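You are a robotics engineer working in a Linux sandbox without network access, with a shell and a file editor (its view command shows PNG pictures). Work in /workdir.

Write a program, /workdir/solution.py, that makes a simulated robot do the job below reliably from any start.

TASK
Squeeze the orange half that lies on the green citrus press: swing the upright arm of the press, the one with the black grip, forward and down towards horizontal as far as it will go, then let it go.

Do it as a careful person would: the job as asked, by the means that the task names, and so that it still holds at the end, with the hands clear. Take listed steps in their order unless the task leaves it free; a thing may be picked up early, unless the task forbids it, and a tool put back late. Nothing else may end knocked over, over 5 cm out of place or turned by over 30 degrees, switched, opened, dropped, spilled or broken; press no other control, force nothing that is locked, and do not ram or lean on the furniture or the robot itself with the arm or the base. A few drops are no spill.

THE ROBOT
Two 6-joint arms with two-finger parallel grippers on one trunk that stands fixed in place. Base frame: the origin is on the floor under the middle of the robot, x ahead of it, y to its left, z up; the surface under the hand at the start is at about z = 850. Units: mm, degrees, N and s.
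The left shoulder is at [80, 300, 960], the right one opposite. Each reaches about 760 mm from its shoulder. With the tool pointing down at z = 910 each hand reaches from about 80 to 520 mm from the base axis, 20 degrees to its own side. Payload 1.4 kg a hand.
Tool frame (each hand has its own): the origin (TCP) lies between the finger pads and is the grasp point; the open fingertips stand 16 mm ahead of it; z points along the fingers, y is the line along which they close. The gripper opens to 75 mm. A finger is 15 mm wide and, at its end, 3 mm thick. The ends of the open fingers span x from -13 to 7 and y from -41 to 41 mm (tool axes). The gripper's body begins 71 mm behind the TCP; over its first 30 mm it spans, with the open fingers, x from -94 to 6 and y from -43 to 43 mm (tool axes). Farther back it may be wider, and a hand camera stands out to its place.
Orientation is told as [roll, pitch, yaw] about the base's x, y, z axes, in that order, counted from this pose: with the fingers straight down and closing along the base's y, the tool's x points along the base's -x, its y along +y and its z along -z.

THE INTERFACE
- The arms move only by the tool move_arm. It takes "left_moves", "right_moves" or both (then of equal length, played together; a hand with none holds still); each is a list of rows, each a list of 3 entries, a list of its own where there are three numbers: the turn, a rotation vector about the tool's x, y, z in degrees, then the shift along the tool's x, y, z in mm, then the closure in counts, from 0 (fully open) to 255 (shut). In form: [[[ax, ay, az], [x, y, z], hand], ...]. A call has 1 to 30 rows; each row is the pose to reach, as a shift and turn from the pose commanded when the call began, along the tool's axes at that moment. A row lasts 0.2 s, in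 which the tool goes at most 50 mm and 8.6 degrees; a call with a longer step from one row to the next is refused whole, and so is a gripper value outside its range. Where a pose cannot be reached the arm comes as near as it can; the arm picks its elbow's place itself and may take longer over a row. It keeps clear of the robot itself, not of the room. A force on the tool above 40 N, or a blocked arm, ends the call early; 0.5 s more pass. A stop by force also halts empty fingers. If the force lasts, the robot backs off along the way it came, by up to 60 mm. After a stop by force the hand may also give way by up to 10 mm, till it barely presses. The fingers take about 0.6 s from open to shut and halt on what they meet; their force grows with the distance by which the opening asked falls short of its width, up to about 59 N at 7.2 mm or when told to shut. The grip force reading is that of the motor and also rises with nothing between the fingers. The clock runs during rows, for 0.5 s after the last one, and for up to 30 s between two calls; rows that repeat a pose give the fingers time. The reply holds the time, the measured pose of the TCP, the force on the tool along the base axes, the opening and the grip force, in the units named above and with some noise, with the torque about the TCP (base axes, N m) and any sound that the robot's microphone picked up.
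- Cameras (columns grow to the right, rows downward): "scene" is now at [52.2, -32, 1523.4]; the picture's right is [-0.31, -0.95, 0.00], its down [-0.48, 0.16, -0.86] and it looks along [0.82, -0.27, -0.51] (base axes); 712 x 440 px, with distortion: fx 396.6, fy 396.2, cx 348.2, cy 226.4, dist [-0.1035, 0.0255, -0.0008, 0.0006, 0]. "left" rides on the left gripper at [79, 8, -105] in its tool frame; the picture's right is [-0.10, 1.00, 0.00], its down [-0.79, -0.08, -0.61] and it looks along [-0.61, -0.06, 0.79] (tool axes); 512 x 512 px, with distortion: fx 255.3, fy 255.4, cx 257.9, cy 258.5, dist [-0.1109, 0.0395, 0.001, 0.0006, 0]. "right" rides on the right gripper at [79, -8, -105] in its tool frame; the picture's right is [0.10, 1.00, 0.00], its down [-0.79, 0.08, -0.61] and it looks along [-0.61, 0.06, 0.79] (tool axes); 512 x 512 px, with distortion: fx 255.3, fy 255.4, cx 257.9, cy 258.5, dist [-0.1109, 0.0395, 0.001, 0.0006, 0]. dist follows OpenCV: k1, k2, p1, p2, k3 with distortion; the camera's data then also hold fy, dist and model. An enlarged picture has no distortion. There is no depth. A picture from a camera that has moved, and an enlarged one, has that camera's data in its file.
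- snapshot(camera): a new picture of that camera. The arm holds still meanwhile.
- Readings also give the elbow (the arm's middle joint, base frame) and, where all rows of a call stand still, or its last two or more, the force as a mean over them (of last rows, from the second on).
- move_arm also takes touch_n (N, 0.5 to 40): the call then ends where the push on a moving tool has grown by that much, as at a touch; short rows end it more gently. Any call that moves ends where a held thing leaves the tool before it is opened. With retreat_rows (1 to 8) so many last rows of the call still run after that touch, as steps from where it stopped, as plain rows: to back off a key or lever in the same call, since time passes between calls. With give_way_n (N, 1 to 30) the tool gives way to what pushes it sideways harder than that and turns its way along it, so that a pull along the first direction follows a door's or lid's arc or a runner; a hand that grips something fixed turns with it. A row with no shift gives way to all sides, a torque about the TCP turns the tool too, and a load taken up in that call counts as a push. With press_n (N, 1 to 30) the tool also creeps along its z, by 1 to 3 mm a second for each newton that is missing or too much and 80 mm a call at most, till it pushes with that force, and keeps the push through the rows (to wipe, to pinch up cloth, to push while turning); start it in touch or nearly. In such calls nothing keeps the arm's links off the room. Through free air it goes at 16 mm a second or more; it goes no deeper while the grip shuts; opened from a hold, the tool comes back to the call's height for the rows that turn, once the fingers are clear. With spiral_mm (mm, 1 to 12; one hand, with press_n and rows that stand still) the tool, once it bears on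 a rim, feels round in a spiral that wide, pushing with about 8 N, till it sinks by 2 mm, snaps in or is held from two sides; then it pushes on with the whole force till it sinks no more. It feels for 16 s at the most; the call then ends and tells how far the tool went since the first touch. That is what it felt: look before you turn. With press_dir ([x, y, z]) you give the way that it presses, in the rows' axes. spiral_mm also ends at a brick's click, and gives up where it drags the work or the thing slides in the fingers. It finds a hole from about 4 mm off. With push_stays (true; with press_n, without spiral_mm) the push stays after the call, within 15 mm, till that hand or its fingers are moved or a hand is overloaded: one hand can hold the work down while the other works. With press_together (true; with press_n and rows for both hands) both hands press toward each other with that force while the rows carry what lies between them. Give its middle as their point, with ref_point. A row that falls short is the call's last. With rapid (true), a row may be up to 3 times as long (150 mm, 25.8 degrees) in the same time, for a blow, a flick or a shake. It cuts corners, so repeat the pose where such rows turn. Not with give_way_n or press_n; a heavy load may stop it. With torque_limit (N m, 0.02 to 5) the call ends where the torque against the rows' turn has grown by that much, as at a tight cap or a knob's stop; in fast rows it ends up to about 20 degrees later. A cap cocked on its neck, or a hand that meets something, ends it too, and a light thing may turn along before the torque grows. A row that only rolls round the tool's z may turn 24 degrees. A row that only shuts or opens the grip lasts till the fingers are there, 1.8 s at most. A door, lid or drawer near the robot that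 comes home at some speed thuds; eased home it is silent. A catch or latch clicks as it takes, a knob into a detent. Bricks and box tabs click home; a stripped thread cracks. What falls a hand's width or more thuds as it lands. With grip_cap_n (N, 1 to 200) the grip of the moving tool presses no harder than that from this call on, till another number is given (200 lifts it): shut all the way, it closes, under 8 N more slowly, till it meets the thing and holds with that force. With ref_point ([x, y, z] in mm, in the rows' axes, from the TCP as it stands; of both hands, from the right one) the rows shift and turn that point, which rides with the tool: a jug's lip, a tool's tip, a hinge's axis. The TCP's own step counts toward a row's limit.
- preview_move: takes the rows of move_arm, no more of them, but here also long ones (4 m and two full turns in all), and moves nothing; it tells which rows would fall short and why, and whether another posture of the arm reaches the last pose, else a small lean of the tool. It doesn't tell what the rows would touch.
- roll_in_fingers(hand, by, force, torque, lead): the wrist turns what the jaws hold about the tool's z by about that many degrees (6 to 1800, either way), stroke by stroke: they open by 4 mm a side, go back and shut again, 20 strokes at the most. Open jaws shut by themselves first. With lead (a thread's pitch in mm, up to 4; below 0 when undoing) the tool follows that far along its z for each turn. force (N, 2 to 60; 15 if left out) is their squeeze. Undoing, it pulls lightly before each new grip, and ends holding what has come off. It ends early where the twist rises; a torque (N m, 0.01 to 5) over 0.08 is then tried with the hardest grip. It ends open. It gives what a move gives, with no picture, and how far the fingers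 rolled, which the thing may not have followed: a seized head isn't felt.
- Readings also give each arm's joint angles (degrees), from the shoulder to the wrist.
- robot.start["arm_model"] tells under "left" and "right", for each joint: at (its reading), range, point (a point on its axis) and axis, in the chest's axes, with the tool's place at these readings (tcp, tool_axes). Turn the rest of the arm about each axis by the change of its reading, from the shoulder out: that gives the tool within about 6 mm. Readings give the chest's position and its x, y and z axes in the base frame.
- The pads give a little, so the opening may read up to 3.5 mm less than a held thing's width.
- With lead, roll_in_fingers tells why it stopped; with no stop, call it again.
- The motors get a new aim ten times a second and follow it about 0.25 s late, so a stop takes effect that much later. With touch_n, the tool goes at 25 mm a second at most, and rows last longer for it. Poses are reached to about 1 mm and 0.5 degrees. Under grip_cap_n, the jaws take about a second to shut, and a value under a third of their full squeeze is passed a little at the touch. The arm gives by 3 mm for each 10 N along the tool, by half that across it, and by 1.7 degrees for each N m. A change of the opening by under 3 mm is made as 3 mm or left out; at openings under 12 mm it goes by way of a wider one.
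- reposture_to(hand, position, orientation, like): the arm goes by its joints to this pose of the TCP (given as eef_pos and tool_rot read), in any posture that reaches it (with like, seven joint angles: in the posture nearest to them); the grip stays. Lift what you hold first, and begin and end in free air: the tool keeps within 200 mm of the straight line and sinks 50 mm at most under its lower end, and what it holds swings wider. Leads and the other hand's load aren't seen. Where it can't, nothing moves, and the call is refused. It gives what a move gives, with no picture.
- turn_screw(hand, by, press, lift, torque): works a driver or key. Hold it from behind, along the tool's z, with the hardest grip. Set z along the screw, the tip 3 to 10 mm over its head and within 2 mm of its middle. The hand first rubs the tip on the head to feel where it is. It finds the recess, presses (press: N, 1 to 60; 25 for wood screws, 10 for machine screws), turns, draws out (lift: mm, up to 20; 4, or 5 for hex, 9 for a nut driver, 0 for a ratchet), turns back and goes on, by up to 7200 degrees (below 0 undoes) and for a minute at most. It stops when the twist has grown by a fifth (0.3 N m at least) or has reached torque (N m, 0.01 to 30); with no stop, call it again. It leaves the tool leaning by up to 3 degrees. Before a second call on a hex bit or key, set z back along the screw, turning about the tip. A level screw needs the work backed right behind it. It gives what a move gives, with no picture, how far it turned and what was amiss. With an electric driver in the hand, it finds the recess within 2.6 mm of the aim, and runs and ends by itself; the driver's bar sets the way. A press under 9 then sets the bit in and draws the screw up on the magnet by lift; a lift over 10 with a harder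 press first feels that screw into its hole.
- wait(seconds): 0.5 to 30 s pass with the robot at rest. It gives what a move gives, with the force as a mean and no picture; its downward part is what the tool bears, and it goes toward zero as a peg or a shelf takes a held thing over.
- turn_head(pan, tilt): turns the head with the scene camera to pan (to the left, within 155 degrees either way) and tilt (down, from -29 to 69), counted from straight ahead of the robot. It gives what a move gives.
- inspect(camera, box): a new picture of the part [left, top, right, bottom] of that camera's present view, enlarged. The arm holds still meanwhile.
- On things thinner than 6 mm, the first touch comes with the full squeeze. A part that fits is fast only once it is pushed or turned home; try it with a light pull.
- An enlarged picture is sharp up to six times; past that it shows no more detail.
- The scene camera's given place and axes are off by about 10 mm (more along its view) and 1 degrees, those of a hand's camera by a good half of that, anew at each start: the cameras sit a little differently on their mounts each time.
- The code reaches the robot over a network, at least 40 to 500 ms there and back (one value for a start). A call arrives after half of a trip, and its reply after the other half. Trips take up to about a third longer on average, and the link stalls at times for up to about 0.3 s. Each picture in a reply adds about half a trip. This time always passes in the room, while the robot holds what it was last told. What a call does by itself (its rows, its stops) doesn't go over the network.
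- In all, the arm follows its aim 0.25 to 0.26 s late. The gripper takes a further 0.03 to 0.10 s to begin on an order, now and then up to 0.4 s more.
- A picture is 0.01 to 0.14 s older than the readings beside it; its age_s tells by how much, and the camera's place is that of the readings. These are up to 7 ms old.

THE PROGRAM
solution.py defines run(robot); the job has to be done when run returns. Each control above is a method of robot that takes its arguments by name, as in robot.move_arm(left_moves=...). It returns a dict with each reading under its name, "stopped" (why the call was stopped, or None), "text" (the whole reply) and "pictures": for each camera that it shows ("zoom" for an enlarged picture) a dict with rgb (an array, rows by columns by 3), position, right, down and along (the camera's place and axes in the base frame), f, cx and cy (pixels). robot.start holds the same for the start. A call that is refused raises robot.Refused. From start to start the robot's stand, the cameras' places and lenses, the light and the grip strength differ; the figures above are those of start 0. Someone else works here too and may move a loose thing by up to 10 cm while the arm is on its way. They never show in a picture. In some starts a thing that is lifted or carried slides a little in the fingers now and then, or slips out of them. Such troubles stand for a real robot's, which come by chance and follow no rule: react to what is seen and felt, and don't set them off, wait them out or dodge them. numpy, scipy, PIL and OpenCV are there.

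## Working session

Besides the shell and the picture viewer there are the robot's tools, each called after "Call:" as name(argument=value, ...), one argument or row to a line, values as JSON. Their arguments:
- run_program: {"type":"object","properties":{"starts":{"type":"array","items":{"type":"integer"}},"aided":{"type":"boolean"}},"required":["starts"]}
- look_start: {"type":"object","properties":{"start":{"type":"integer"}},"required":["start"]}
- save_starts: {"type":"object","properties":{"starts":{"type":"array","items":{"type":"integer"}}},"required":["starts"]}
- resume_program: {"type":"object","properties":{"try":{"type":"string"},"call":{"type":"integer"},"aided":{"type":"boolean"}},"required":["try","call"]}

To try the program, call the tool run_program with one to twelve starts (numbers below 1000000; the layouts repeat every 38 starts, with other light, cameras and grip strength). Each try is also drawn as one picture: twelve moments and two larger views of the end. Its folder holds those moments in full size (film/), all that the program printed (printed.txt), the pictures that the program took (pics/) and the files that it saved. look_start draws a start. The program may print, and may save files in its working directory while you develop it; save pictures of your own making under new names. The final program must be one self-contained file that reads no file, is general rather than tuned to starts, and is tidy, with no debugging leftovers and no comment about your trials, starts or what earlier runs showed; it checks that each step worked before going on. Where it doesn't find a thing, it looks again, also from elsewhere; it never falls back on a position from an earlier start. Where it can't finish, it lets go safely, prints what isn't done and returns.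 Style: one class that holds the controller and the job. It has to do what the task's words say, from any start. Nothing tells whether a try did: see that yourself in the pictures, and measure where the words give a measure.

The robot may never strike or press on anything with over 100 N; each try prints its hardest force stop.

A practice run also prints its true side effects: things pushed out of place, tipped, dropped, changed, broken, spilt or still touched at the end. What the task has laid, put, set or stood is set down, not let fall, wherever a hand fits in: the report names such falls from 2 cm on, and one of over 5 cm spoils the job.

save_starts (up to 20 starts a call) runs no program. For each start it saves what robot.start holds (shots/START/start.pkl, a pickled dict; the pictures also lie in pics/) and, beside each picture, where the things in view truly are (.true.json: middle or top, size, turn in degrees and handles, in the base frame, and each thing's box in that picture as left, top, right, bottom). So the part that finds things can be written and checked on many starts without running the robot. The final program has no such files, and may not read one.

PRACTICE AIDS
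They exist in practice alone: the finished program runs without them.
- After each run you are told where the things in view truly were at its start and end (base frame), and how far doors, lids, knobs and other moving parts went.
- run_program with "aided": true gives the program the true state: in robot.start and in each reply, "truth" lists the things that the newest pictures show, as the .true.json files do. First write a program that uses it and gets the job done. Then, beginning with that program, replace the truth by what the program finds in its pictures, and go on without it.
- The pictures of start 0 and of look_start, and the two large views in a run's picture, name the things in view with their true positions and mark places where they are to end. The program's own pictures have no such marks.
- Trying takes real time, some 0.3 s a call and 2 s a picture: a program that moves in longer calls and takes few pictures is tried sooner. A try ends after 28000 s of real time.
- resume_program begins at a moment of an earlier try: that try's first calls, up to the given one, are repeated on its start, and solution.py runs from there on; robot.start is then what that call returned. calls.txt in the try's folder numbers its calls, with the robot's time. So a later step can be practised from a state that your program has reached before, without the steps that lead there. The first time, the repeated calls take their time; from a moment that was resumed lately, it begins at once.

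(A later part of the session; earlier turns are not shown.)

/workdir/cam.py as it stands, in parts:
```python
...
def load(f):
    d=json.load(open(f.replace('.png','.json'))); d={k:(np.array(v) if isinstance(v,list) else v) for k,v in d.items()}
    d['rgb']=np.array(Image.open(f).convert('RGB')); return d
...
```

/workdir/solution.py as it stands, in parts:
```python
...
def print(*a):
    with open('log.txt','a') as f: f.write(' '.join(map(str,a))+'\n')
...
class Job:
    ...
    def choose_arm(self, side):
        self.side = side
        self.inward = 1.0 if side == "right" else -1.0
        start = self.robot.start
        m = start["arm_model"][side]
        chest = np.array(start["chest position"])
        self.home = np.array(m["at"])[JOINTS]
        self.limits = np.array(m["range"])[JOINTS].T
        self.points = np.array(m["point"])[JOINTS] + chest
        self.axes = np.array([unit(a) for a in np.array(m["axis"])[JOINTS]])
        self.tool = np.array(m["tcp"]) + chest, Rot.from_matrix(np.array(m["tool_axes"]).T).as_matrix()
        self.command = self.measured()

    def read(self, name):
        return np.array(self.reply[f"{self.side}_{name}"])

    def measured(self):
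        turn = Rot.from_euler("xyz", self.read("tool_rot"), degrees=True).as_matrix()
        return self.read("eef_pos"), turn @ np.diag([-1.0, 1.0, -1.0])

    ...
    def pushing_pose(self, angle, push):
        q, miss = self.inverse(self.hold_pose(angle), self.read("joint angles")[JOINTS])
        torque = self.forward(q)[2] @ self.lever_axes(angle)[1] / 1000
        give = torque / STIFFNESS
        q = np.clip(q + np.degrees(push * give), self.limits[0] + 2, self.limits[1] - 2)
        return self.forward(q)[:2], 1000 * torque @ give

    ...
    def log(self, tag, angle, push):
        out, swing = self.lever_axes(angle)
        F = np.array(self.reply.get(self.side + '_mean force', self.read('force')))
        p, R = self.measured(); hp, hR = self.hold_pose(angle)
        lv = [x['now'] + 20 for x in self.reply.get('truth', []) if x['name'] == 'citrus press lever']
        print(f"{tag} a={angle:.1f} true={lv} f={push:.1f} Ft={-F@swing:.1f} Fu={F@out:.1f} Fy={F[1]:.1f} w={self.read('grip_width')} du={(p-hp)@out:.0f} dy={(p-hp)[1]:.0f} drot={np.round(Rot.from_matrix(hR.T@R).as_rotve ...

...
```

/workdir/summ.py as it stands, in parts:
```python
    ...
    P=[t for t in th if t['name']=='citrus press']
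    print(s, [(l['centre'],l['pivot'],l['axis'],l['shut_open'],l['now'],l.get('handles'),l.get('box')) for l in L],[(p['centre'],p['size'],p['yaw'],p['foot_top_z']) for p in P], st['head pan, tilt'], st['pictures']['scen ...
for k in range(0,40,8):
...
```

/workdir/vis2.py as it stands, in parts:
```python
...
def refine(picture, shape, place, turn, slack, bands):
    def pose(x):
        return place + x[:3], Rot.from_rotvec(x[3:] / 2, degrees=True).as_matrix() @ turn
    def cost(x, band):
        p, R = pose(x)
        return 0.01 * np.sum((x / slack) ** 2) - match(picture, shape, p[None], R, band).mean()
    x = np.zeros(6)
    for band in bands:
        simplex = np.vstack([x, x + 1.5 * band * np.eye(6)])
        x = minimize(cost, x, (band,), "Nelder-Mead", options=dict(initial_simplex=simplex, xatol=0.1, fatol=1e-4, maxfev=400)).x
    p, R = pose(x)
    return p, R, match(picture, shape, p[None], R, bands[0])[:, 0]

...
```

View /workdir/v.png

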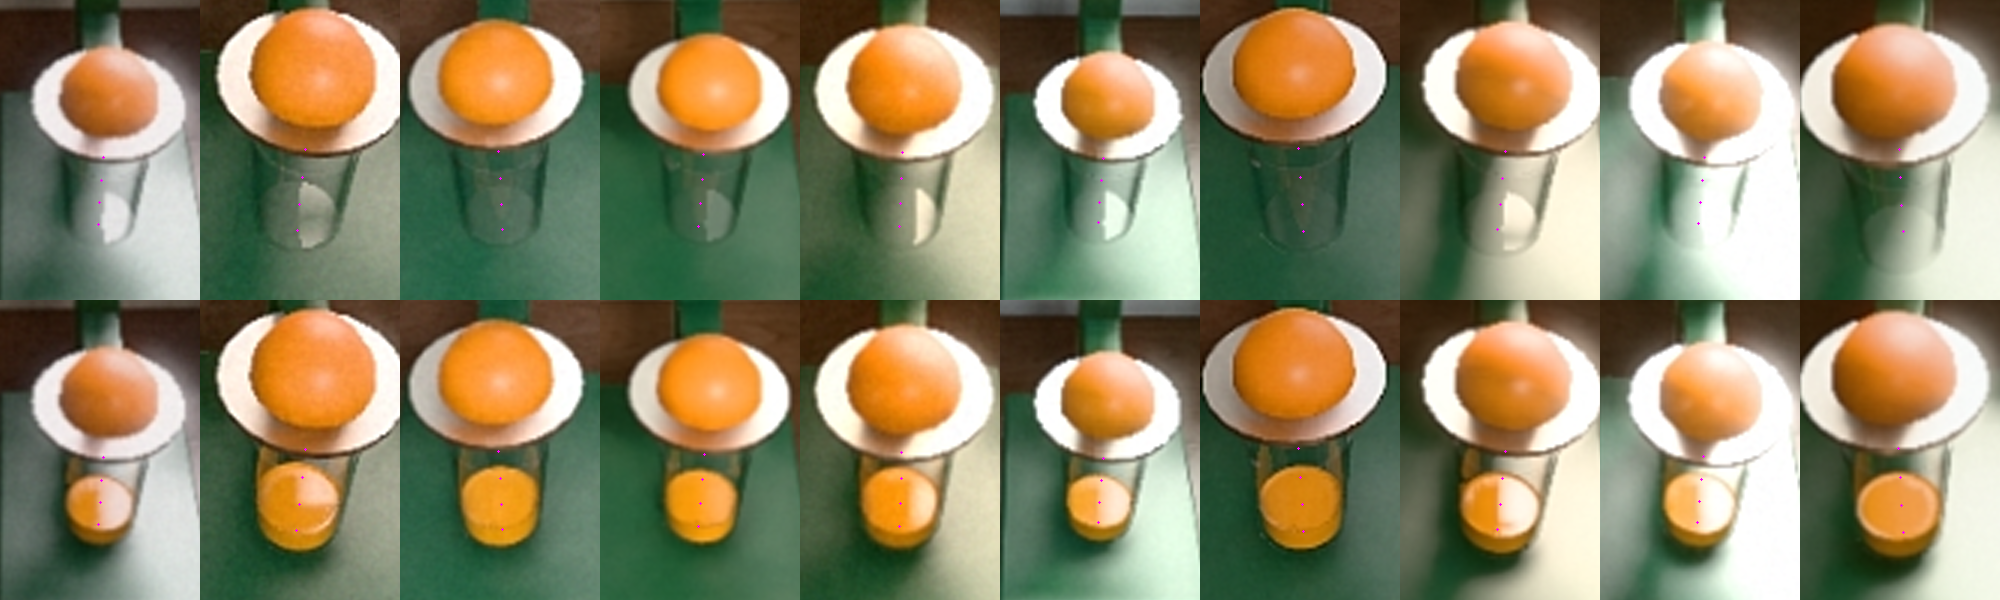

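```bash
cd /workdir && cp solution.py aided.py && cat > final.py <<'E'
"""Squeeze the orange half that lies on the lever citrus press.

The head camera finds the press and a hand camera guides the fingers onto its black grip. The arm
swings the lever down until it stops on the orange, eases the sprung lever back up and lets go.
Juice in the glass confirms the job.

Units are mm, degrees and N. A pose is a pair: position and rotation matrix, in the base frame.
"""

import cv2
import numpy as np
from scipy.ndimage import map_coordinates
from scipy.optimize import least_squares, minimize
from scipy.spatial.transform import Rotation

UP = np.array([0.0, 0.0, 1.0])
COUNTER_Z = 850.0

# The robot.
JOINTS = [0, 1, 3, 4, 5, 6]
JOINT_STIFFNESS = np.array([80.0, 80.0, 80.0, 10.0, 10.0, 10.0])  # N m per radian
OPEN, SHUT = 0, 255
GAZES = [(0, 36), (-25, 30), (25, 30), (0, 48), (0, 20)]  # head pan and tilt

# The press in its own frame: origin at the lever's hinge, x towards its back, z up.
HINGE_HEIGHT = 224.0
BASE_BOX = ([-207, 33], [-85, 85], [-224, -210])
COLUMN_BOX = ([-18, 18], [-15, 15], [-110, -9])
ORANGE_CENTRE = np.array([-117.0, 0.0, -74.0])
ORANGE_PROFILE = [(0, 37), (14, 34), (26, 26), (34, 14)]  # height and radius
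GLASS_FLOOR = np.array([-117.0, 0.0, -212.0])
GRIP_MIDDLE, GRIP_LENGTH, GRIP_RADIUS, ROD_RADIUS = 220.0, 80.0, 14.0, 7.0

# The lever, with angles counted forward from the vertical.
REST_ANGLE = 20.0
LOW_ANGLE = 78.0  # only a stall beyond this can be the lever meeting the orange
LEAN = np.array([-np.sin(np.radians(REST_ANGLE)), 0.0, np.cos(np.radians(REST_ANGLE))])

# The job.
HOLD_DEPTH = 10.0  # how far the grip lies behind the TCP
CLEARANCE = 180.0
GRIP_FORCE = 20.0
MAX_PULL = 32.0
ATTEMPTS = 4


def unit(vector):
    return vector / np.linalg.norm(vector)


def frame(z, x):
    """The rotation with that z axis and its x axis as near as possible to the given one."""
    z = unit(z)
    x = unit(x - z * (x @ z))
    return np.c_[x, np.cross(z, x), z]


def grid(*axes):
    """All combinations of the given coordinates, one point a row."""
    return np.stack(np.meshgrid(*axes, indexing="ij"), -1).reshape(-1, len(axes)).astype(float)


def rings(centre, axis, profile):
    """Points on a body of revolution whose profile is a list of (height, radius)."""
    axes = frame(axis, np.array([0.0, 1.0, 0.0]))
    around = np.linspace(0, 2 * np.pi, 24, endpoint=False)
    circle = np.c_[np.cos(around), np.sin(around)] @ axes[:, :2].T
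    return np.vstack([centre + height * axes[:, 2] + radius * circle for height, radius in profile])


def outline(vertices, eye, count=40):
    """Points on the silhouette of a convex body as seen from eye, and their outward normals."""
    axes = frame(vertices.mean(0) - eye, UP)
    local = (vertices - eye) @ axes
    flat = 1000 * local[:, :2] / local[:, 2:]
    hull = cv2.convexHull(flat.astype(np.float32), returnPoints=False).ravel()
    ahead = np.roll(hull, -1)
    sides = flat[ahead] - flat[hull]
    lengths = np.linalg.norm(sides, axis=1)
    ends = np.cumsum(lengths)
    spots = (np.arange(count) + 0.5) * ends[-1] / count
    k = np.searchsorted(ends, spots)
    share = ((ends[k] - spots) / lengths[k])[:, None]
    points = share * vertices[hull[k]] + (1 - share) * vertices[ahead[k]]
    normals = np.c_[sides[k, 1], -sides[k, 0]] / lengths[k, None] @ axes[:, :2].T
    return points, normals


PRESS_PARTS = [
    ("green", grid(*BASE_BOX)),
    ("green", grid(*COLUMN_BOX)),
    ("orange", rings(ORANGE_CENTRE, UP, ORANGE_PROFILE)),
    ("dark", rings(GRIP_MIDDLE * LEAN, LEAN, [(s * GRIP_LENGTH / 2, GRIP_RADIUS) for s in (-1, 1)])),
]


class CitrusSqueezer:
    """The controller of one arm and the head, and the job done with them."""

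    def __init__(self, robot):
        self.robot = robot
        self.reply = robot.start
        self.gaze = None
        self.hinge = self.heading = None
        self.side = self.inward = self.chain = self.command = None
        self.closure = OPEN
        self.push = 0.0

    # ---- The job ----

    def run(self):
        try:
            self.locate_press()
            self.choose_arm("right" if self.hinge[1] < 0 else "left")
            self.raise_hand()
            for attempt in range(ATTEMPTS):
                trouble = self.squeeze(firmness=8 + 2 * attempt)
                if trouble is None:
                    print("Done: the lever was swung down to its stop and let go; juice is in the glass.")
                    return
                print(f"Attempt {attempt + 1} failed: {trouble}.")
        except (RuntimeError, self.robot.Refused) as error:
            trouble = error
            if self.closure == SHUT:
                self.let_go()
        print(f"Not done: the orange is not known to be squeezed, as {trouble}.")

    def raise_hand(self):
        """Lift the hand off the counter and point it forward, beside the press."""
        (_, y, z), turn = self.command
        self.travel((np.array([300.0, y, z + 100]), turn))
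        self.travel((np.array([350.0, y, COUNTER_Z + 320]), frame(np.array([1.0, 0.0, -0.55]), -UP)))

    def squeeze(self, firmness):
        """One go at the lever, ending with the hand clear. Returns what went wrong, or None."""
        self.locate_press()
        self.travel(self.hold_pose(REST_ANGLE, CLEARANCE))
        self.locate_press()
        if not self.approach_grip():
            trouble = "the hand did not get to the black grip"
        elif not self.shut_on_grip():
            trouble = "the fingers missed the black grip"
        elif not self.swing_down(firmness):
            trouble = "the lever did not come down to its stop"
        else:
            trouble = None
        self.let_go()
        if trouble is None and not self.sees_juice():
            trouble = "no juice shows in the glass"
        return trouble

    def approach_grip(self):
        """Bring the open fingers round the grip in stages, correcting by sight at each."""
        for standoff, reach in ((120, 56), (55, 28), (0, 24)):
            for aside in (0, 1, -1):
                position, turn = self.hold_pose(REST_ANGLE, standoff)
                position = position + aside * (8 + standoff / 4) * turn[:, 1]
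                if not self.move((position, turn), step=15, rest=2):
                    return False
                if self.locate_grip(reach):
                    break
            else:
                return False
        return self.move(self.hold_pose(REST_ANGLE), step=10, rest=1)

    def shut_on_grip(self):
        self.closure, self.push = SHUT, 0.0
        return self.move(self.command, rest=3, grip_cap_n=GRIP_FORCE) and self.holding()

    def swing_down(self, firmness):
        """Pull the lever down until `firmness` N more hardly move it; tell whether it got there."""
        angle, history = self.lever_angle(), []
        for _ in range(40):
            if not self.swing_to(angle + (10 if angle < LOW_ANGLE - 4 else 5)):
                return self.holding() and angle > LOW_ANGLE
            angle = self.lever_angle()
            pull = -self.read("mean force") @ self.lever_axes(angle)[1]
            history.append((angle, pull, self.push))
            lighter = [push for a, f, push in history if pull - f > max(firmness, (angle - a) / 0.7)]
            if lighter and angle > LOW_ANGLE:
                self.push = lighter[-1]
                return True
            if pull > MAX_PULL:
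                return angle > LOW_ANGLE
        return False

    def let_go(self):
        """Ease the lever up so that its spring cannot slam it, open the fingers and back away."""
        if self.holding():
            for _ in range(15):
                goal = max(REST_ANGLE, self.lever_angle() - 13)
                if not self.swing_to(goal) or goal == REST_ANGLE:
                    break
        if self.holding():
            self.move(self.hold_pose(REST_ANGLE - 2), step=10, rest=2)
        self.closure = OPEN
        self.move(self.command, rest=3)
        position, turn = self.command
        standoff = (self.hinge + GRIP_MIDDLE * self.lever_axes(REST_ANGLE)[0] - position) @ turn[:, 2]
        self.move((position - np.clip(CLEARANCE - standoff, 0, CLEARANCE) * turn[:, 2], turn), step=20)

    # ---- The lever ----

    def lever_axes(self, angle):
        """Unit vectors out along the lever and along its downward swing."""
        sin, cos, back = np.sin(np.radians(angle)), np.cos(np.radians(angle)), self.heading[:, 0]
        return cos * UP - sin * back, -sin * UP - cos * back

    def lever_angle(self):
        position, turn = self.measured()
        arm = position - HOLD_DEPTH * turn[:, 2] - self.hinge
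        return np.degrees(np.arctan2(-arm @ self.heading[:, 0], arm @ UP))

    def holding(self):
        return self.closure == SHUT and 1.3 * GRIP_RADIUS < self.read("grip_width") < 3.3 * GRIP_RADIUS

    def hold_pose(self, angle, standoff=0.0):
        """The hand on the grip from the side, slanted so that the wrist stays within its range."""
        out, swing = self.lever_axes(angle)
        sideways = np.radians(np.interp(angle, [20, 55, 90], [60, 72, 90]))
        inwards = np.radians(np.interp(angle, [20, 55, 90], [-3, 12, 20]))
        across = np.sin(sideways) * self.inward * self.heading[:, 1] - np.cos(sideways) * swing
        z = np.cos(inwards) * across - np.sin(inwards) * out
        return self.hinge + GRIP_MIDDLE * out + (HOLD_DEPTH - standoff) * z, frame(z, -out)

    def swing_to(self, goal):
        """Lead the lever towards an angle; tell whether the arm went freely and still holds it.

        The arm is soft, so it is aimed beyond the hold pose by as much as its joints give under
        the push that the lever needs. That push is learnt from how far the lever lags.
        """
        joints = self.inverse(self.hold_pose(goal))
        torques = self.forward(joints)[2] @ self.lever_axes(goal)[1] / 1000
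        give = torques / JOINT_STIFFNESS
        low, high = self.chain["range"].T
        aim = self.forward(np.clip(joints + np.degrees(self.push * give), low + 2, high - 2))[:2]
        if not self.move(aim, step=12, spin=3, rest=3):
            self.push = 0.0
            return False
        lag = np.radians(goal - self.lever_angle()) * GRIP_MIDDLE
        self.push = max(0.0, self.push + min(4.0, lag / (1000 * torques @ give)))
        return self.holding()

    # ---- Seeing ----

    def locate_press(self):
        """Find the press with the head camera, turning the head as needed; returns the picture."""
        for gaze in sorted(GAZES, key=lambda other: other != self.gaze):
            if gaze != self.gaze:
                self.robot.turn_head(pan=gaze[0], tilt=gaze[1])
                self.gaze = gaze
            picture = self.photograph("scene")
            guesses = []
            for y in range(-500, 501, 200):
                places = grid(range(400, 900, 10), range(y - 100, y + 100, 8), [COUNTER_Z + HINGE_HEIGHT])
                for yaw in range(-42, 43, 7):
                    turn = Rotation.from_euler("z", yaw, degrees=True).as_matrix()
                    score = self.match(picture, self.press_edges, places, turn, 10).mean(0)
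                    guesses.append((score.max(), places[score.argmax()], turn))
            _, place, turn = max(guesses, key=lambda guess: guess[0])
            place, turn, scores = self.refine(
                picture, self.press_edges, (place, turn), slack=[100, 100, 12, 2, 2, 50], bands=(7, 4))
            if scores.mean() > 0.5 and scores[1:].min() > 0.4:
                self.hinge, self.heading = place, frame(UP, turn[:, 0])
                return picture
        raise RuntimeError("the press is not to be seen")

    def locate_grip(self, reach):
        """Correct the hinge's place by the grip as the hand camera sees it; tell whether it does."""
        picture = self.photograph(self.side)
        arm = GRIP_MIDDLE * self.lever_axes(REST_ANGLE)[0]
        span = range(-reach, reach + 1, 4)
        places = self.hinge + arm + grid(span, span, span)
        score = self.match(picture, self.grip_edges, places, self.heading, 5).mean(0)
        place, _, scores = self.refine(
            picture, self.grip_edges, (places[score.argmax()], self.heading),
            slack=[50, 50, 50, 4, 4, 4], bands=(4, 1.5))
        if scores.min() < 0.65:
            return False
        self.hinge = place - arm
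        return True

    def sees_juice(self):
        picture = self.locate_press()
        span = range(-20, 21, 5)
        floor = self.hinge + (GLASS_FLOOR + grid(span, span, [0])) @ self.heading.T
        return np.percentile(np.nan_to_num(self.sample(picture, "orange", floor)), 80) > 1.3

    def photograph(self, camera):
        """A new picture, with maps of how green, how orange and how dark each pixel is."""
        picture = dict(self.robot.snapshot(camera=camera)["pictures"][camera])
        image = cv2.GaussianBlur(np.asarray(picture["rgb"], np.float32), (0, 0), 0.8)
        red, green, blue = image.transpose(2, 0, 1)
        log_red, log_green, log_blue = np.log(image + 10).transpose(2, 0, 1)
        picture["green"] = np.clip(np.minimum(log_green - log_red, 2 * (log_green - log_blue)) / 0.2, -0.5, 2.5)
        picture["orange"] = np.clip(np.minimum(red - blue, 2.5 * (green - blue)) / 50, 0, 3.5)
        picture["dark"] = -np.log(image.mean(2) + 10) / 0.6
        return picture

    @staticmethod
    def sample(picture, cue, points):
        """A map's values where those points of the room appear; NaN outside the picture."""
        local = (points - picture["position"]) @ np.c_[picture["right"], picture["down"], picture["along"]]
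        depth = np.maximum(local[..., 2], 1.0)
        x, y = local[..., 0] / depth, local[..., 1] / depth
        k1, k2, p1, p2, k3 = picture.get("dist", np.zeros(5))
        r2 = x * x + y * y
        gain = 1 + r2 * (k1 + r2 * (k2 + r2 * k3))
        x, y = x * gain + 2 * p1 * x * y + p2 * (r2 + 2 * x * x), y * gain + 2 * p2 * x * y + p1 * (r2 + 2 * y * y)
        pixels = [picture["cy"] + picture.get("fy", picture["f"]) * y, picture["cx"] + picture["f"] * x]
        return map_coordinates(picture[cue], pixels, order=1, cval=np.nan)

    @staticmethod
    def press_edges(place, turn, eye, band):
        """The outline of each part of the press: its cue, its points and their outward offsets."""
        outlines = [(cue, *outline(vertices @ turn.T + place, eye)) for cue, vertices in PRESS_PARTS]
        return [(cue, points, band * normals) for cue, points, normals in outlines]

    @staticmethod
    def grip_edges(place, turn, eye, band):
        """The grip's flanks and two ends. The flanks may shine, so only the ends are fitted sharply."""
        axis = turn @ LEAN
        side = unit(np.cross(axis, place - eye))
        front = np.cross(axis, side)
        span = np.linspace(-1, 1, 12)[:, None]
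        outward = np.resize([-GRIP_RADIUS, GRIP_RADIUS], span.shape) * side
        half = GRIP_LENGTH / 2 * axis
        return [
            ("dark", place + 0.8 * span * half + 0.85 * outward, 0.45 * outward),
            ("dark", place - half + ROD_RADIUS * (front + 0.5 * span * side), -band * axis),
            ("dark", place + half + GRIP_RADIUS * (0.9 * front + 0.4 * span * side), band * axis),
        ]

    def match(self, picture, edges, places, turn, band):
        """For each edge and place, how clearly (up to 1) its cue is stronger inside than outside."""
        middle = places.mean(0)
        scores = []
        for cue, points, offsets in edges(middle, turn, np.array(picture["position"]), band):
            points = points + (places - middle)[:, None]
            contrast = self.sample(picture, cue, points - offsets) - self.sample(picture, cue, points + offsets)
            scores.append(np.tanh(np.nan_to_num(contrast)).mean(1))
        return np.array(scores)

    def refine(self, picture, edges, guess, slack, bands):
        """The best matching pose near a guess, in ever narrower bands, with its edges' scores."""
        def posed(change):
            return guess[0] + change[:3], Rotation.from_rotvec(change[3:] / 2, degrees=True).as_matrix() @ guess[1]

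        def cost(change, band):
            place, turn = posed(change)
            return 0.01 * np.sum((change / slack) ** 2) - self.match(picture, edges, place[None], turn, band).mean()

        change = np.zeros(6)
        for band in bands:
            simplex = np.vstack([change, change + 1.5 * band * np.eye(6)])
            options = {"initial_simplex": simplex, "xatol": 0.1, "fatol": 1e-4, "maxfev": 400}
            change = minimize(cost, change, (band,), "Nelder-Mead", options=options).x
        place, turn = posed(change)
        return place, turn, self.match(picture, edges, place[None], turn, bands[0])[:, 0]

    # ---- The arm ----

    def choose_arm(self, side):
        self.side, self.inward = side, 1.0 if side == "right" else -1.0
        model, chest = self.robot.start["arm_model"][side], np.array(self.robot.start["chest position"])
        self.chain = {
            "at": np.array(model["at"])[JOINTS],
            "range": np.array(model["range"])[JOINTS],
            "point": np.array(model["point"])[JOINTS] + chest,
            "axis": np.array([unit(axis) for axis in np.array(model["axis"])[JOINTS]]),
            "tcp": np.array(model["tcp"]) + chest,
            "tool": Rotation.from_matrix(np.array(model["tool_axes"]).T).as_matrix(),
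        }
        self.command = self.measured()

    def read(self, name):
        return np.array(self.reply[f"{self.side}_{name}"])

    def measured(self):
        turn = Rotation.from_euler("xyz", self.read("tool_rot"), degrees=True).as_matrix()
        return self.read("eef_pos"), turn @ np.diag([-1.0, 1.0, -1.0])

    def forward(self, joints):
        """The tool's pose at those joint angles, and its shift per radian of each joint."""
        chain = self.chain
        steps = Rotation.from_rotvec(chain["axis"] * np.radians(joints - chain["at"])[:, None]).as_matrix()
        turn, shift, points, axes = np.eye(3), np.zeros(3), [], []
        for point, axis, step in zip(chain["point"], chain["axis"], steps):
            points.append(turn @ point + shift)
            axes.append(turn @ axis)
            shift, turn = shift + turn @ (point - step @ point), turn @ step
        position = turn @ chain["tcp"] + shift
        return position, turn @ chain["tool"], np.cross(axes, position - np.array(points))

    def inverse(self, pose):
        """The joint angles, near the present ones, that bring the tool closest to a pose."""
        def miss(joints):
            position, turn, _ = self.forward(joints)
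            return np.r_[position - pose[0], 200 * Rotation.from_matrix(turn @ pose[1].T).as_rotvec()]

        low, high = self.chain["range"].T
        seed = np.clip(self.read("joint angles")[JOINTS], low + 1, high - 1)
        return least_squares(miss, seed, bounds=(low, high)).x

    def move(self, pose, step=30.0, spin=6.0, rest=0, **options):
        """Go straight to a pose, then stay for `rest` rows; tell whether nothing stopped the arm."""
        (start, start_turn), (end, end_turn) = self.command, pose
        twist = Rotation.from_matrix(start_turn.T @ end_turn).as_rotvec(degrees=True)
        count = int(np.ceil(max(1, np.linalg.norm(end - start) / step, np.linalg.norm(twist) / spin)))
        path = [(start + share * (end - start),
                 start_turn @ Rotation.from_rotvec(share * twist, degrees=True).as_matrix())
                for share in np.arange(1, count + 1) / count] + [pose] * rest
        while path:
            origin, axes = self.command
            size = len(path) if len(path) <= 30 else 20
            part, path = path[:size], path[size:]
            rows = [[Rotation.from_matrix(axes.T @ turn).as_rotvec(degrees=True).tolist(),
                     (axes.T @ (position - origin)).tolist(), self.closure] for position, turn in part]
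            self.reply = self.robot.move_arm(**{f"{self.side}_moves": rows}, **options)
            if self.reply["stopped"]:
                self.command = self.measured()
                return False
            self.command = part[-1]
        if self.closure == OPEN:
            self.command = self.measured()
        return True

    def travel(self, pose):
        """Move through free air and check that the hand got there."""
        if not self.move(pose) or np.linalg.norm(self.measured()[0] - pose[0]) > 40:
            raise RuntimeError("the arm could not make its way to the press")


def run(robot):
    CitrusSqueezer(robot).run()
E
cat > reach.py <<'E'
import pickle,numpy as np,types,sys
from final import *
np.set_printoptions(precision=0,suppress=True,linewidth=200)
st=pickle.load(open('shots/0/start.pkl','rb'))
def path(J,pose,n=10):
    (p0,R0),(p1,R1)=J.command,pose
    tw=Rotation.from_matrix(R0.T@R1).as_rotvec(); worst=0; mg=999; jump=0
    for s in np.arange(1,n+1)/n:
        P=(p0+(p1-p0)*s,R0@Rotation.from_rotvec(tw*s).as_matrix())
        q=J.inverse(P); p,R,_=J.forward(q)
        worst=max(worst,np.linalg.norm(np.r_[p-P[0],200*Rotation.from_matrix(R@P[1].T).as_rotvec()]))
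        lo,hi=J.chain['range'].T; mg=min(mg,(q-lo).min(),(hi-q).min())
        a=np.array(J.reply[J.side+'_joint angles'],float); jump=max(jump,np.abs(a[JOINTS]-q).max()); a[JOINTS]=q; J.reply[J.side+'_joint angles']=a
    J.command=pose
    return f'{worst:3.0f}/{mg:2.0f}/{jump:2.0f}'
for side,x,y in [('right',630,-65),('left',680,35),('right',630,-15),('right',680,-65),('right',530,-65),('right',780,-65),('right',740,-65),('right',680,-165),('right',630,85),('left',780,35),('left',680,-65),('left',680,135),('left',580,35)]:
    J=CitrusSqueezer(types.SimpleNamespace(start=dict(st)))
    J.choose_arm(side); J.hinge=np.array([x,y,1074.]); J.heading=np.eye(3)
    (_,yy,z),R=J.command
    out=[path(J,(np.array([300.,yy,z+100]),R)),path(J,(np.array([350.,yy,1170]),frame(np.array([1,0,-.55]),-UP))),path(J,J.hold_pose(20,180)),path(J,J.hold_pose(20))]
    q=J.read('joint angles')[JOINTS]
    out+=[path(J,J.hold_pose(a),2) for a in (35,50,65,80,92)]
    print(side,x,y,out,q)
print(J.chain['range'].T)
E
python3 reach.py
```

```text
right 630 -65 ['  0/12/ 2', '  0/13/ 5', '  0/20/18', '  0/22/ 6', '  0/37/11', '  0/36/ 9', '  0/36/10', '  0/36/11', '  0/27/ 7'] [ 13.  18.  73. -21.  43.  -3.]
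left 680 35 ['  0/14/ 3', '  0/15/ 5', '  0/24/13', '  0/26/ 8', '  0/39/16', '  0/38/11', '  0/38/10', '  0/38/10', '  0/27/ 7'] [ 16.  34.  50. -12.  45.  -4.]
right 630 -15 ['  0/12/ 2', '  0/13/ 5', '  0/27/13', '  0/29/ 6', '  0/44/11', '  0/44/ 9', '  0/44/ 9', '  0/41/10', '  0/27/ 7'] [ 20.  22.  68. -17.  49.  -6.]
right 680 -65 ['  0/12/ 2', '  0/13/ 5', '  0/21/16', '  0/23/ 7', '  0/35/15', '  0/34/11', '  0/33/10', '  0/33/11', '  0/27/ 7'] [ 12.  32.  54. -15.  41.  -3.]
right 530 -65 ['  0/12/ 2', '  0/13/ 5', '  0/16/25', '  0/19/10', '  0/42/ 8', '  0/42/ 9', '  0/35/10', '  0/22/10', '  0/12/ 8'] [ 18.  -4.  98. -22.  47.  -5.]
right 780 -65 ['  0/12/ 2', '  0/13/ 5', '  0/22/15', ' 39/12/15', ' 17/12/17', '  0/31/25', '  0/30/11', '  0/30/11', '  0/27/ 8'] [11. 59. 14. -7. 45. -0.]
right 740 -65 ['  0/12/ 2', '  0/13/ 5', '  0/22/13', ' 12/12/18', '  0/34/24', '  0/32/14', '  0/31/10', '  0/31/11', '  0/27/ 7'] [11. 56. 14. -1. 42. -1.]
right 680 -165 ['  0/12/ 2', '  0/13/ 5', '  0/ 0/29', '  0/10/10', '  0/23/13', '  0/20/10', '  0/17/11', '  0/16/13', '  0/17/ 8'] [ -0.  29.  60. -25.  30.   5.]
right 630 85 ['  0/12/ 2', '  0/13/ 5', '  0/43/ 9', '  0/45/10', '  0/56/15', '  0/56/10', '  0/55/ 9', '  0/40/ 9', '  0/26/ 7'] [ 31.  35.  48.  -7.  60. -10.]
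left 780 35 ['  0/14/ 3', '  0/15/ 5', '  0/25/14', ' 44/12/15', ' 22/12/ 8', ' 38/ 0/14', ' 68/ 0/18', ' 89/ 0/21', '113/ 0/ 5'] [14. 59. 14. -7. 49. -2.]
left 680 -65 ['  0/14/ 3', '  0/15/ 5', '  0/38/ 9', '  4/12/22', ' 32/ 0/12', ' 67/ 0/12', ' 99/ 0/13', '126/ 0/14', '147/ 0/11'] [27. 54. 14.  6. 55. -8.]
left 680 135 ['  0/14/ 3', '  0/15/ 5', '  0/13/25', '  0/15/ 9', '  0/26/14', '  0/24/10', '  0/22/11', '  0/22/12', '  0/23/ 8'] [  3.  29.  59. -22.  33.   2.]
left 580 35 ['  0/14/ 3', '  0/15/ 5', '  0/23/16', '  0/26/ 5', '  0/44/ 9', '  0/44/ 9', '  0/44/ 9', '  0/31/10', '  0/22/ 8'] [ 20.   9.  84. -21.  48.  -6.]
[[-148.  -88.    2.  -88.    2. -118.]
 [ 173.  118.  175.   88.  178.  118.]]
```

```bash
cd /workdir && sed -i 's/\[JOINTS\], low + 1, high - 1)/[JOINTS], low + 20, high - 20)/' final.py && python3 reach.py | tail -9 && cat > devlog.py <<'E'


def _log(*a):
    with open('log.txt','a') as f: f.write(' '.join(map(str,a))+'\n')
np.set_printoptions(precision=2,suppress=True,linewidth=200)
def _wrap(name,after):
    old=getattr(CitrusSqueezer,name)
    def new(self,*a,**k):
        r=old(self,*a,**k); after(self,r,*a,**k); return r
    setattr(CitrusSqueezer,name,new)
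_wrap('refine',lambda s,r,pic,edges,guess,**k:_log(' fit',edges.__name__,r[0].round(),Rotation.from_matrix(r[1]).as_rotvec(degrees=True).round(1),r[2]))
_wrap('locate_grip',lambda s,r,reach:_log('grip',r,s.hinge.round(),'in tool',(s.measured()[1].T@(s.hinge+220*s.lever_axes(20)[0]-s.measured()[0])).round()))
def _sw(s,r,goal):
    a=s.lever_angle(); out,sw=s.lever_axes(a); F=np.array(s.reply.get(s.side+'_mean force',s.read('force'))); p,R=s.measured(); hp,hR=s.hold_pose(a)
    _log(f"swing {r} goal={goal:.1f} a={a:.1f} push={s.push:.1f} Ft={-F@sw:.1f} Fu={F@out:.1f} Fy={F[1]:.1f} w={s.read('grip_width')} du={(p-hp)@out:.0f} dy={(p-hp)[1]:.0f} lead={np.linalg.norm(p-s.command[0]):.0f}")
_wrap('swing_to',_sw)
def _mv(s,r,*a,**k):
    L=[l for l in s.reply['text'].split('\n') if 'short' in l or 'heard' in l]
    if L or not r: _log('  move',s.reply['stopped'],L)
_wrap('move',_mv)
_wrap('shut_on_grip',lambda s,r:_log('shut',r,s.read('grip_width'),s.lever_angle()))
_wrap('sees_juice',lambda s,r:_log('juice',r,s.reply['time_s']))
E
cat final.py devlog.py > solution.py
```

```text
right 740 -65 ['  0/12/ 2', '  0/13/ 5', '  0/22/13', ' 12/12/18', '  0/34/24', '  0/32/14', '  0/31/10', '  0/31/11', '  0/27/ 7'] [11. 56. 14. -1. 42. -1.]
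right 680 -165 ['  0/12/ 2', '  0/13/ 5', '  0/ 0/29', '  0/10/10', '  0/23/13', '  0/20/10', '  0/17/11', '  0/16/13', '  0/17/ 8'] [ -0.  29.  60. -25.  30.   5.]
right 630 85 ['  0/12/ 2', '  0/13/ 5', '  0/43/ 9', '  0/45/10', '  0/56/15', '  0/56/10', '  0/55/ 9', '  0/40/ 9', '  0/26/ 7'] [ 31.  35.  48.  -7.  60. -10.]
left 780 35 ['  0/14/ 3', '  0/15/ 5', '  0/25/14', ' 44/12/15', ' 22/12/ 8', '  0/34/37', '  0/33/11', '  0/33/11', '  0/27/ 7'] [14. 59. 14. -7. 49. -2.]
left 680 -65 ['  0/14/ 3', '  0/15/ 5', '  0/38/ 9', '  4/12/22', '  0/44/32', '  0/50/12', '  0/51/ 9', '  0/40/10', '  0/27/ 7'] [27. 54. 14.  6. 55. -8.]
left 680 135 ['  0/14/ 3', '  0/15/ 5', '  0/13/25', '  0/15/ 9', '  0/26/14', '  0/24/10', '  0/22/11', '  0/22/12', '  0/23/ 8'] [  3.  29.  59. -22.  33.   2.]
left 580 35 ['  0/14/ 3', '  0/15/ 5', '  0/23/16', '  0/26/ 5', '  0/44/ 9', '  0/44/ 9', '  0/44/ 9', '  0/31/10', '  0/22/ 8'] [ 20.   9.  84. -21.  48.  -6.]
[[-148.  -88.    2.  -88.    2. -118.]
 [ 173.  118.  175.   88.  178.  118.]]
```

Call:
run_program(
  starts=[100,101,102,103],
)

```text
start 100: the program ran to its end; ended at 67 s after 36 calls; force stops 0; side effects: none; picture: runs/008_start100/film.png
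truly, at the start (base frame, mm): citrus press lever middle [566.0, -65.0, 1215.0], turned to -0.0 degrees (shut 0.0, open 71.0); orange half middle [400.0, -270.0, 868.0], turned 180.0 degrees; orange half middle [380.0, -380.0, 868.0], turned 180.0 degrees; lettuce leaf middle [400.0, -500.0, 867.0], turned 180.0 degrees; soda carafe middle [520.0, 440.0, 960.0], turned -180.0 degrees; filter carafe middle [558.0, 220.0, 915.0], turned 180.0 degrees; top sideboard drawer middle [486.0, -300.0, 667.0], slid to 0.0 (shut 0.0, open 368.0); spinner basket middle [580.0, -370.0, 900.0], turned to 0.0 degrees (shut 0.0, open 360.0); salad spinner middle [591.0, -370.0, 917.0], turned -90.0 degrees; spinner lid middle [577.0, -370.0, 989.0], turned to -0.0 degrees (shut 0.0, open 100.0); water filter funnel middle [580.0, 220.0, 1015.0], turned 180.0 degrees; juice glass middle [513.0, -65.0, 908.0], turned -180.0 degrees; salad spinner crank middle [580.0, -407.0, 1016.0], turned to 0.0 degrees (shut 0.0, open 360.0); orange half middle [513.0, -65.0, 1018.0], turned -180.0 degrees; citrus press middle [543.0, -65.0, 957.0], turned -90.0 degrees; soda maker head middle [527.0, 440.0, 1135.0], slid to 0.4 (shut 0.0, open 50.0)
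truly, at the end (base frame, mm): citrus press lever middle [566.0, -65.0, 1215.0], turned to -0.0 degrees (shut 0.0, open 71.0); soda carafe middle [520.0, 440.0, 960.0], turned -180.0 degrees; orange half middle [513.0, -65.0, 1018.0], turned 180.0 degrees; filter carafe middle [558.0, 220.0, 915.0], turned 180.0 degrees; water filter funnel middle [580.0, 220.0, 1015.0], turned 180.0 degrees; spinner lid middle [577.0, -370.0, 989.0], turned to -0.0 degrees (shut 0.0, open 100.0); salad spinner crank middle [580.0, -407.0, 1016.0], turned to 0.0 degrees (shut 0.0, open 360.0); toy lobster buoy middle [778.0, -198.0, 1092.0], turned -83.0 degrees; toy lobster buoy middle [776.0, -70.0, 1092.0], turned -104.0 degrees; pine cone middle [777.0, -338.0, 1062.0], turned -90.0 degrees; soda maker head middle [527.0, 440.0, 1135.0], slid to 0.4 (shut 0.0, open 50.0); juice glass middle [513.0, -65.0, 908.0], turned 180.0 degrees; citrus press middle [543.0, -65.0, 957.0], turned -90.0 degrees; soda maker middle [570.0, 440.0, 1030.0], turned -90.0 degrees; salad spinner middle [591.0, -370.0, 917.0], turned -90.0 degrees; spinner basket middle [580.0, -370.0, 900.0], turned to 0.0 degrees (shut 0.0, open 360.0)
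truly, parts that move: citrus press lever turns from 0 (shut) to 71 (open) degrees: -0 at the start, -0 to 69.5 on the way, -0 at the end; top sideboard drawer slides from 0 (shut) to 368 (open) mm: 0 at the start, 0 to 0 on the way, 0 at the end; spinner basket turns from 0 (shut) to 360 (open) degrees: 0 at the start, 0 to 0 on the way, 0 at the end; spinner lid turns from 0 (shut) to 100 (open) degrees: -0 at the start, -0 to -0 on the way, -0 at the end; salad spinner crank turns from 0 (shut) to 360 (open) degrees: 0 at the start, 0 to 0 on the way, 0 at the end; soda maker head slides from 0 (shut) to 50 (open) mm: 0.4 at the start, 0.4 to 0.4 on the way, 0.4 at the end; left sideboard door turns from 0 (shut) to 108 (open) degrees: 0 at the start, 0 to 0 on the way, 0 at the end
Done: the lever was swung down to its stop and let go; juice is in the glass.

start 101: the program ran to its end; ended at 83 s after 41 calls; force stops 0; side effects: none; picture: runs/008_start101/film.png
truly, at the start (base frame, mm): citrus press lever middle [616.0, 35.0, 1215.0], turned to -0.0 degrees (shut 0.0, open 71.0); orange half middle [430.0, -280.0, 868.0], turned 180.0 degrees; lettuce leaf middle [450.0, -400.0, 867.0], turned 180.0 degrees; orange half middle [450.0, -170.0, 868.0], turned 180.0 degrees; filter carafe middle [608.0, 320.0, 915.0], turned 180.0 degrees; lettuce leaf middle [450.0, -490.0, 867.0], turned -180.0 degrees; water filter funnel middle [630.0, 320.0, 1015.0], turned 180.0 degrees; soda carafe middle [570.0, 540.0, 960.0], turned -180.0 degrees; juice glass middle [563.0, 35.0, 908.0], turned -180.0 degrees; spinner basket middle [630.0, -270.0, 900.0], turned to 0.0 degrees (shut 0.0, open 360.0); top sideboard drawer middle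 [536.0, -200.0, 667.0], slid to 0.0 (shut 0.0, open 368.0); salad spinner middle [641.0, -270.0, 917.0], turned -90.0 degrees; orange half middle [563.0, 35.0, 1018.0], turned -180.0 degrees; spinner lid middle [627.0, -270.0, 989.0], turned to -0.0 degrees (shut 0.0, open 100.0); citrus press middle [593.0, 35.0, 957.0], turned -90.0 degrees; salad spinner crank middle [630.0, -307.0, 1016.0], turned to 0.0 degrees (shut 0.0, open 360.0)
truly, at the end (base frame, mm): citrus press lever middle [616.0, 35.0, 1215.0], turned to -0.0 degrees (shut 0.0, open 71.0); orange half middle [430.0, -280.0, 868.0], turned 180.0 degrees; lettuce leaf middle [450.0, -400.0, 867.0], turned 180.0 degrees; orange half middle [450.0, -170.0, 868.0], turned 180.0 degrees; lettuce leaf middle [450.0, -490.0, 867.0], turned -180.0 degrees; orange half middle [563.0, 35.0, 1018.0], turned -180.0 degrees; water filter funnel middle [630.0, 320.0, 1015.0], turned 180.0 degrees; spinner basket middle [630.0, -270.0, 900.0], turned to 0.0 degrees (shut 0.0, open 360.0); top sideboard drawer middle [536.0, -200.0, 667.0], slid to 0.0 (shut 0.0, open 368.0); salad spinner middle [641.0, -270.0, 917.0], turned -90.0 degrees; spinner lid middle [627.0, -270.0, 989.0], turned to -0.0 degrees (shut 0.0, open 100.0); salad spinner crank middle [630.0, -307.0, 1016.0], turned to 0.0 degrees (shut 0.0, open 360.0); toy lobster buoy middle [826.0, 30.0, 1092.0], turned -104.0 degrees; soda maker head middle [577.0, 540.0, 1135.0], slid to 0.4 (shut 0.0, open 50.0); juice glass middle [563.0, 35.0, 908.0], turned -180.0 degrees; filter carafe middle [608.0, 320.0, 915.0], turned 180.0 degrees
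truly, parts that move: citrus press lever turns from 0 (shut) to 71 (open) degrees: -0 at the start, -0 to 69.7 on the way, -0 at the end; spinner basket turns from 0 (shut) to 360 (open) degrees: 0 at the start, 0 to 0 on the way, 0 at the end; top sideboard drawer slides from 0 (shut) to 368 (open) mm: 0 at the start, 0 to 0 on the way, 0 at the end; spinner lid turns from 0 (shut) to 100 (open) degrees: -0 at the start, -0 to -0 on the way, -0 at the end; salad spinner crank turns from 0 (shut) to 360 (open) degrees: 0 at the start, 0 to 0 on the way, 0 at the end; soda maker head slides from 0 (shut) to 50 (open) mm: 0.4 at the start, 0.4 to 0.4 on the way, 0.4 at the end; slow cooker heat dial turns from 210 (shut) to 0 (open) degrees: 210 at the start, 210 to 210 on the way, 210 at the end
Done: the lever was swung down to its stop and let go; juice is in the glass.

start 102: the program ran to its end; ended at 71 s after 37 calls; force stops 0; side effects: none; picture: runs/008_start102/film.png
truly, at the start (base frame, mm): citrus press lever middle [566.0, -15.0, 1215.0], turned to -0.0 degrees (shut 0.0, open 71.0); orange half middle [380.0, -330.0, 868.0], turned 180.0 degrees; orange half middle [400.0, -220.0, 868.0], turned 180.0 degrees; lettuce leaf middle [400.0, -450.0, 867.0], turned 180.0 degrees; lettuce leaf middle [400.0, -540.0, 867.0], turned -180.0 degrees; filter carafe middle [558.0, 270.0, 915.0], turned 180.0 degrees; spinner basket middle [580.0, -320.0, 900.0], turned to 0.0 degrees (shut 0.0, open 360.0); salad spinner middle [591.0, -320.0, 917.0], turned -90.0 degrees; top sideboard drawer middle [486.0, -250.0, 667.0], slid to 0.0 (shut 0.0, open 368.0); soda carafe middle [520.0, 490.0, 960.0], turned -180.0 degrees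; spinner lid middle [577.0, -320.0, 989.0], turned to -0.0 degrees (shut 0.0, open 100.0); water filter funnel middle [580.0, 270.0, 1015.0], turned 180.0 degrees; salad spinner crank middle [580.0, -357.0, 1016.0], turned to 0.0 degrees (shut 0.0, open 360.0); juice glass middle [513.0, -15.0, 908.0], turned -180.0 degrees; orange half middle [513.0, -15.0, 1018.0], turned -180.0 degrees; soda maker head middle [527.0, 490.0, 1135.0], slid to 0.4 (shut 0.0, open 50.0)
truly, at the end (base frame, mm): citrus press lever middle [566.0, -15.0, 1215.0], turned to -0.0 degrees (shut 0.0, open 71.0); filter carafe middle [558.0, 270.0, 915.0], turned 180.0 degrees; orange half middle [513.0, -15.0, 1018.0], turned 180.0 degrees; soda carafe middle [520.0, 490.0, 960.0], turned -180.0 degrees; water filter funnel middle [580.0, 270.0, 1015.0], turned 180.0 degrees; spinner lid middle [577.0, -320.0, 989.0], turned to -0.0 degrees (shut 0.0, open 100.0); salad spinner crank middle [580.0, -357.0, 1016.0], turned to 0.0 degrees (shut 0.0, open 360.0); toy lobster buoy middle [778.0, -148.0, 1092.0], turned -83.0 degrees; toy lobster buoy middle [776.0, -20.0, 1092.0], turned -104.0 degrees; pine cone middle [777.0, -288.0, 1062.0], turned -90.0 degrees; juice glass middle [513.0, -15.0, 908.0], turned 180.0 degrees; citrus press middle [543.0, -15.0, 957.0], turned -90.0 degrees; soda maker head middle [527.0, 490.0, 1135.0], slid to 0.4 (shut 0.0, open 50.0); salad spinner middle [591.0, -320.0, 917.0], turned -90.0 degrees; spinner basket middle [580.0, -320.0, 900.0], turned to 0.0 degrees (shut 0.0, open 360.0); soda maker middle [570.0, 490.0, 1030.0], turned -90.0 degrees
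truly, parts that move: citrus press lever turns from 0 (shut) to 71 (open) degrees: -0 at the start, -0 to 69.5 on the way, -0 at the end; spinner basket turns from 0 (shut) to 360 (open) degrees: 0 at the start, 0 to 0 on the way, 0 at the end; top sideboard drawer slides from 0 (shut) to 368 (open) mm: 0 at the start, 0 to 0 on the way, 0 at the end; spinner lid turns from 0 (shut) to 100 (open) degrees: -0 at the start, -0 to -0 on the way, -0 at the end; salad spinner crank turns from 0 (shut) to 360 (open) degrees: 0 at the start, 0 to 0 on the way, 0 at the end; soda maker head slides from 0 (shut) to 50 (open) mm: 0.4 at the start, 0.4 to 0.4 on the way, 0.4 at the end; left sideboard door turns from 0 (shut) to 108 (open) degrees: 0 at the start, 0 to 0 on the way, 0 at the end
Done: the lever was swung down to its stop and let go; juice is in the glass.

start 103: the program ran to its end; ended at 77 s after 39 calls; force stops 0; side effects: none; picture: runs/008_start103/film.png
truly, at the start (base frame, mm): citrus press lever middle [616.0, -65.0, 1215.0], turned to -0.0 degrees (shut 0.0, open 71.0); orange half middle [450.0, -270.0, 868.0], turned 180.0 degrees; orange half middle [430.0, -380.0, 868.0], turned 180.0 degrees; lettuce leaf middle [450.0, -500.0, 867.0], turned 180.0 degrees; soda carafe middle [570.0, 440.0, 960.0], turned -180.0 degrees; filter carafe middle [608.0, 220.0, 915.0], turned 180.0 degrees; spinner basket middle [630.0, -370.0, 900.0], turned to 0.0 degrees (shut 0.0, open 360.0); salad spinner middle [641.0, -370.0, 917.0], turned -90.0 degrees; top sideboard drawer middle [536.0, -300.0, 667.0], slid to 0.0 (shut 0.0, open 368.0); spinner lid middle [627.0, -370.0, 989.0], turned to -0.0 degrees (shut 0.0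, open 100.0); water filter funnel middle [630.0, 220.0, 1015.0], turned 180.0 degrees; juice glass middle [563.0, -65.0, 908.0], turned -180.0 degrees; salad spinner crank middle [630.0, -407.0, 1016.0], turned to 0.0 degrees (shut 0.0, open 360.0); lettuce leaf middle [450.0, -590.0, 867.0], turned -180.0 degrees; orange half middle [563.0, -65.0, 1018.0], turned -180.0 degrees; citrus press middle [593.0, -65.0, 957.0], turned -90.0 degrees
truly, at the end (base frame, mm): citrus press lever middle [616.0, -65.0, 1215.0], turned to -0.0 degrees (shut 0.0, open 71.0); soda carafe middle [570.0, 440.0, 960.0], turned -180.0 degrees; filter carafe middle [608.0, 220.0, 915.0], turned 180.0 degrees; water filter funnel middle [630.0, 220.0, 1015.0], turned 180.0 degrees; orange half middle [563.0, -65.0, 1018.0], turned 180.0 degrees; spinner lid middle [627.0, -370.0, 989.0], turned to -0.0 degrees (shut 0.0, open 100.0); salad spinner crank middle [630.0, -407.0, 1016.0], turned to 0.0 degrees (shut 0.0, open 360.0); soda maker head middle [577.0, 440.0, 1135.0], slid to 0.4 (shut 0.0, open 50.0); toy lobster buoy middle [828.0, -198.0, 1092.0], turned -83.0 degrees; soda maker middle [620.0, 440.0, 1030.0], turned -90.0 degrees; pine cone middle [827.0, -338.0, 1062.0], turned -90.0 degrees; toy lobster buoy middle [826.0, -70.0, 1092.0], turned -104.0 degrees; juice glass middle [563.0, -65.0, 908.0], turned 180.0 degrees; citrus press middle [593.0, -65.0, 957.0], turned -90.0 degrees; salad spinner middle [641.0, -370.0, 917.0], turned -90.0 degrees; spinner basket middle [630.0, -370.0, 900.0], turned to 0.0 degrees (shut 0.0, open 360.0)
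truly, parts that move: citrus press lever turns from 0 (shut) to 71 (open) degrees: -0 at the start, -0 to 69.7 on the way, -0 at the end; spinner basket turns from 0 (shut) to 360 (open) degrees: 0 at the start, 0 to 0 on the way, 0 at the end; top sideboard drawer slides from 0 (shut) to 368 (open) mm: 0 at the start, 0 to 0 on the way, 0 at the end; spinner lid turns from 0 (shut) to 100 (open) degrees: -0 at the start, -0 to -0 on the way, -0 at the end; salad spinner crank turns from 0 (shut) to 360 (open) degrees: 0 at the start, 0 to 0 on the way, 0 at the end; soda maker head slides from 0 (shut) to 50 (open) mm: 0.4 at the start, 0.4 to 0.4 on the way, 0.4 at the end; left sideboard door turns from 0 (shut) to 108 (open) degrees: 0 at the start, 0 to 0 on the way, 0 at the end
Done: the lever was swung down to its stop and let go; juice is in the glass.
```

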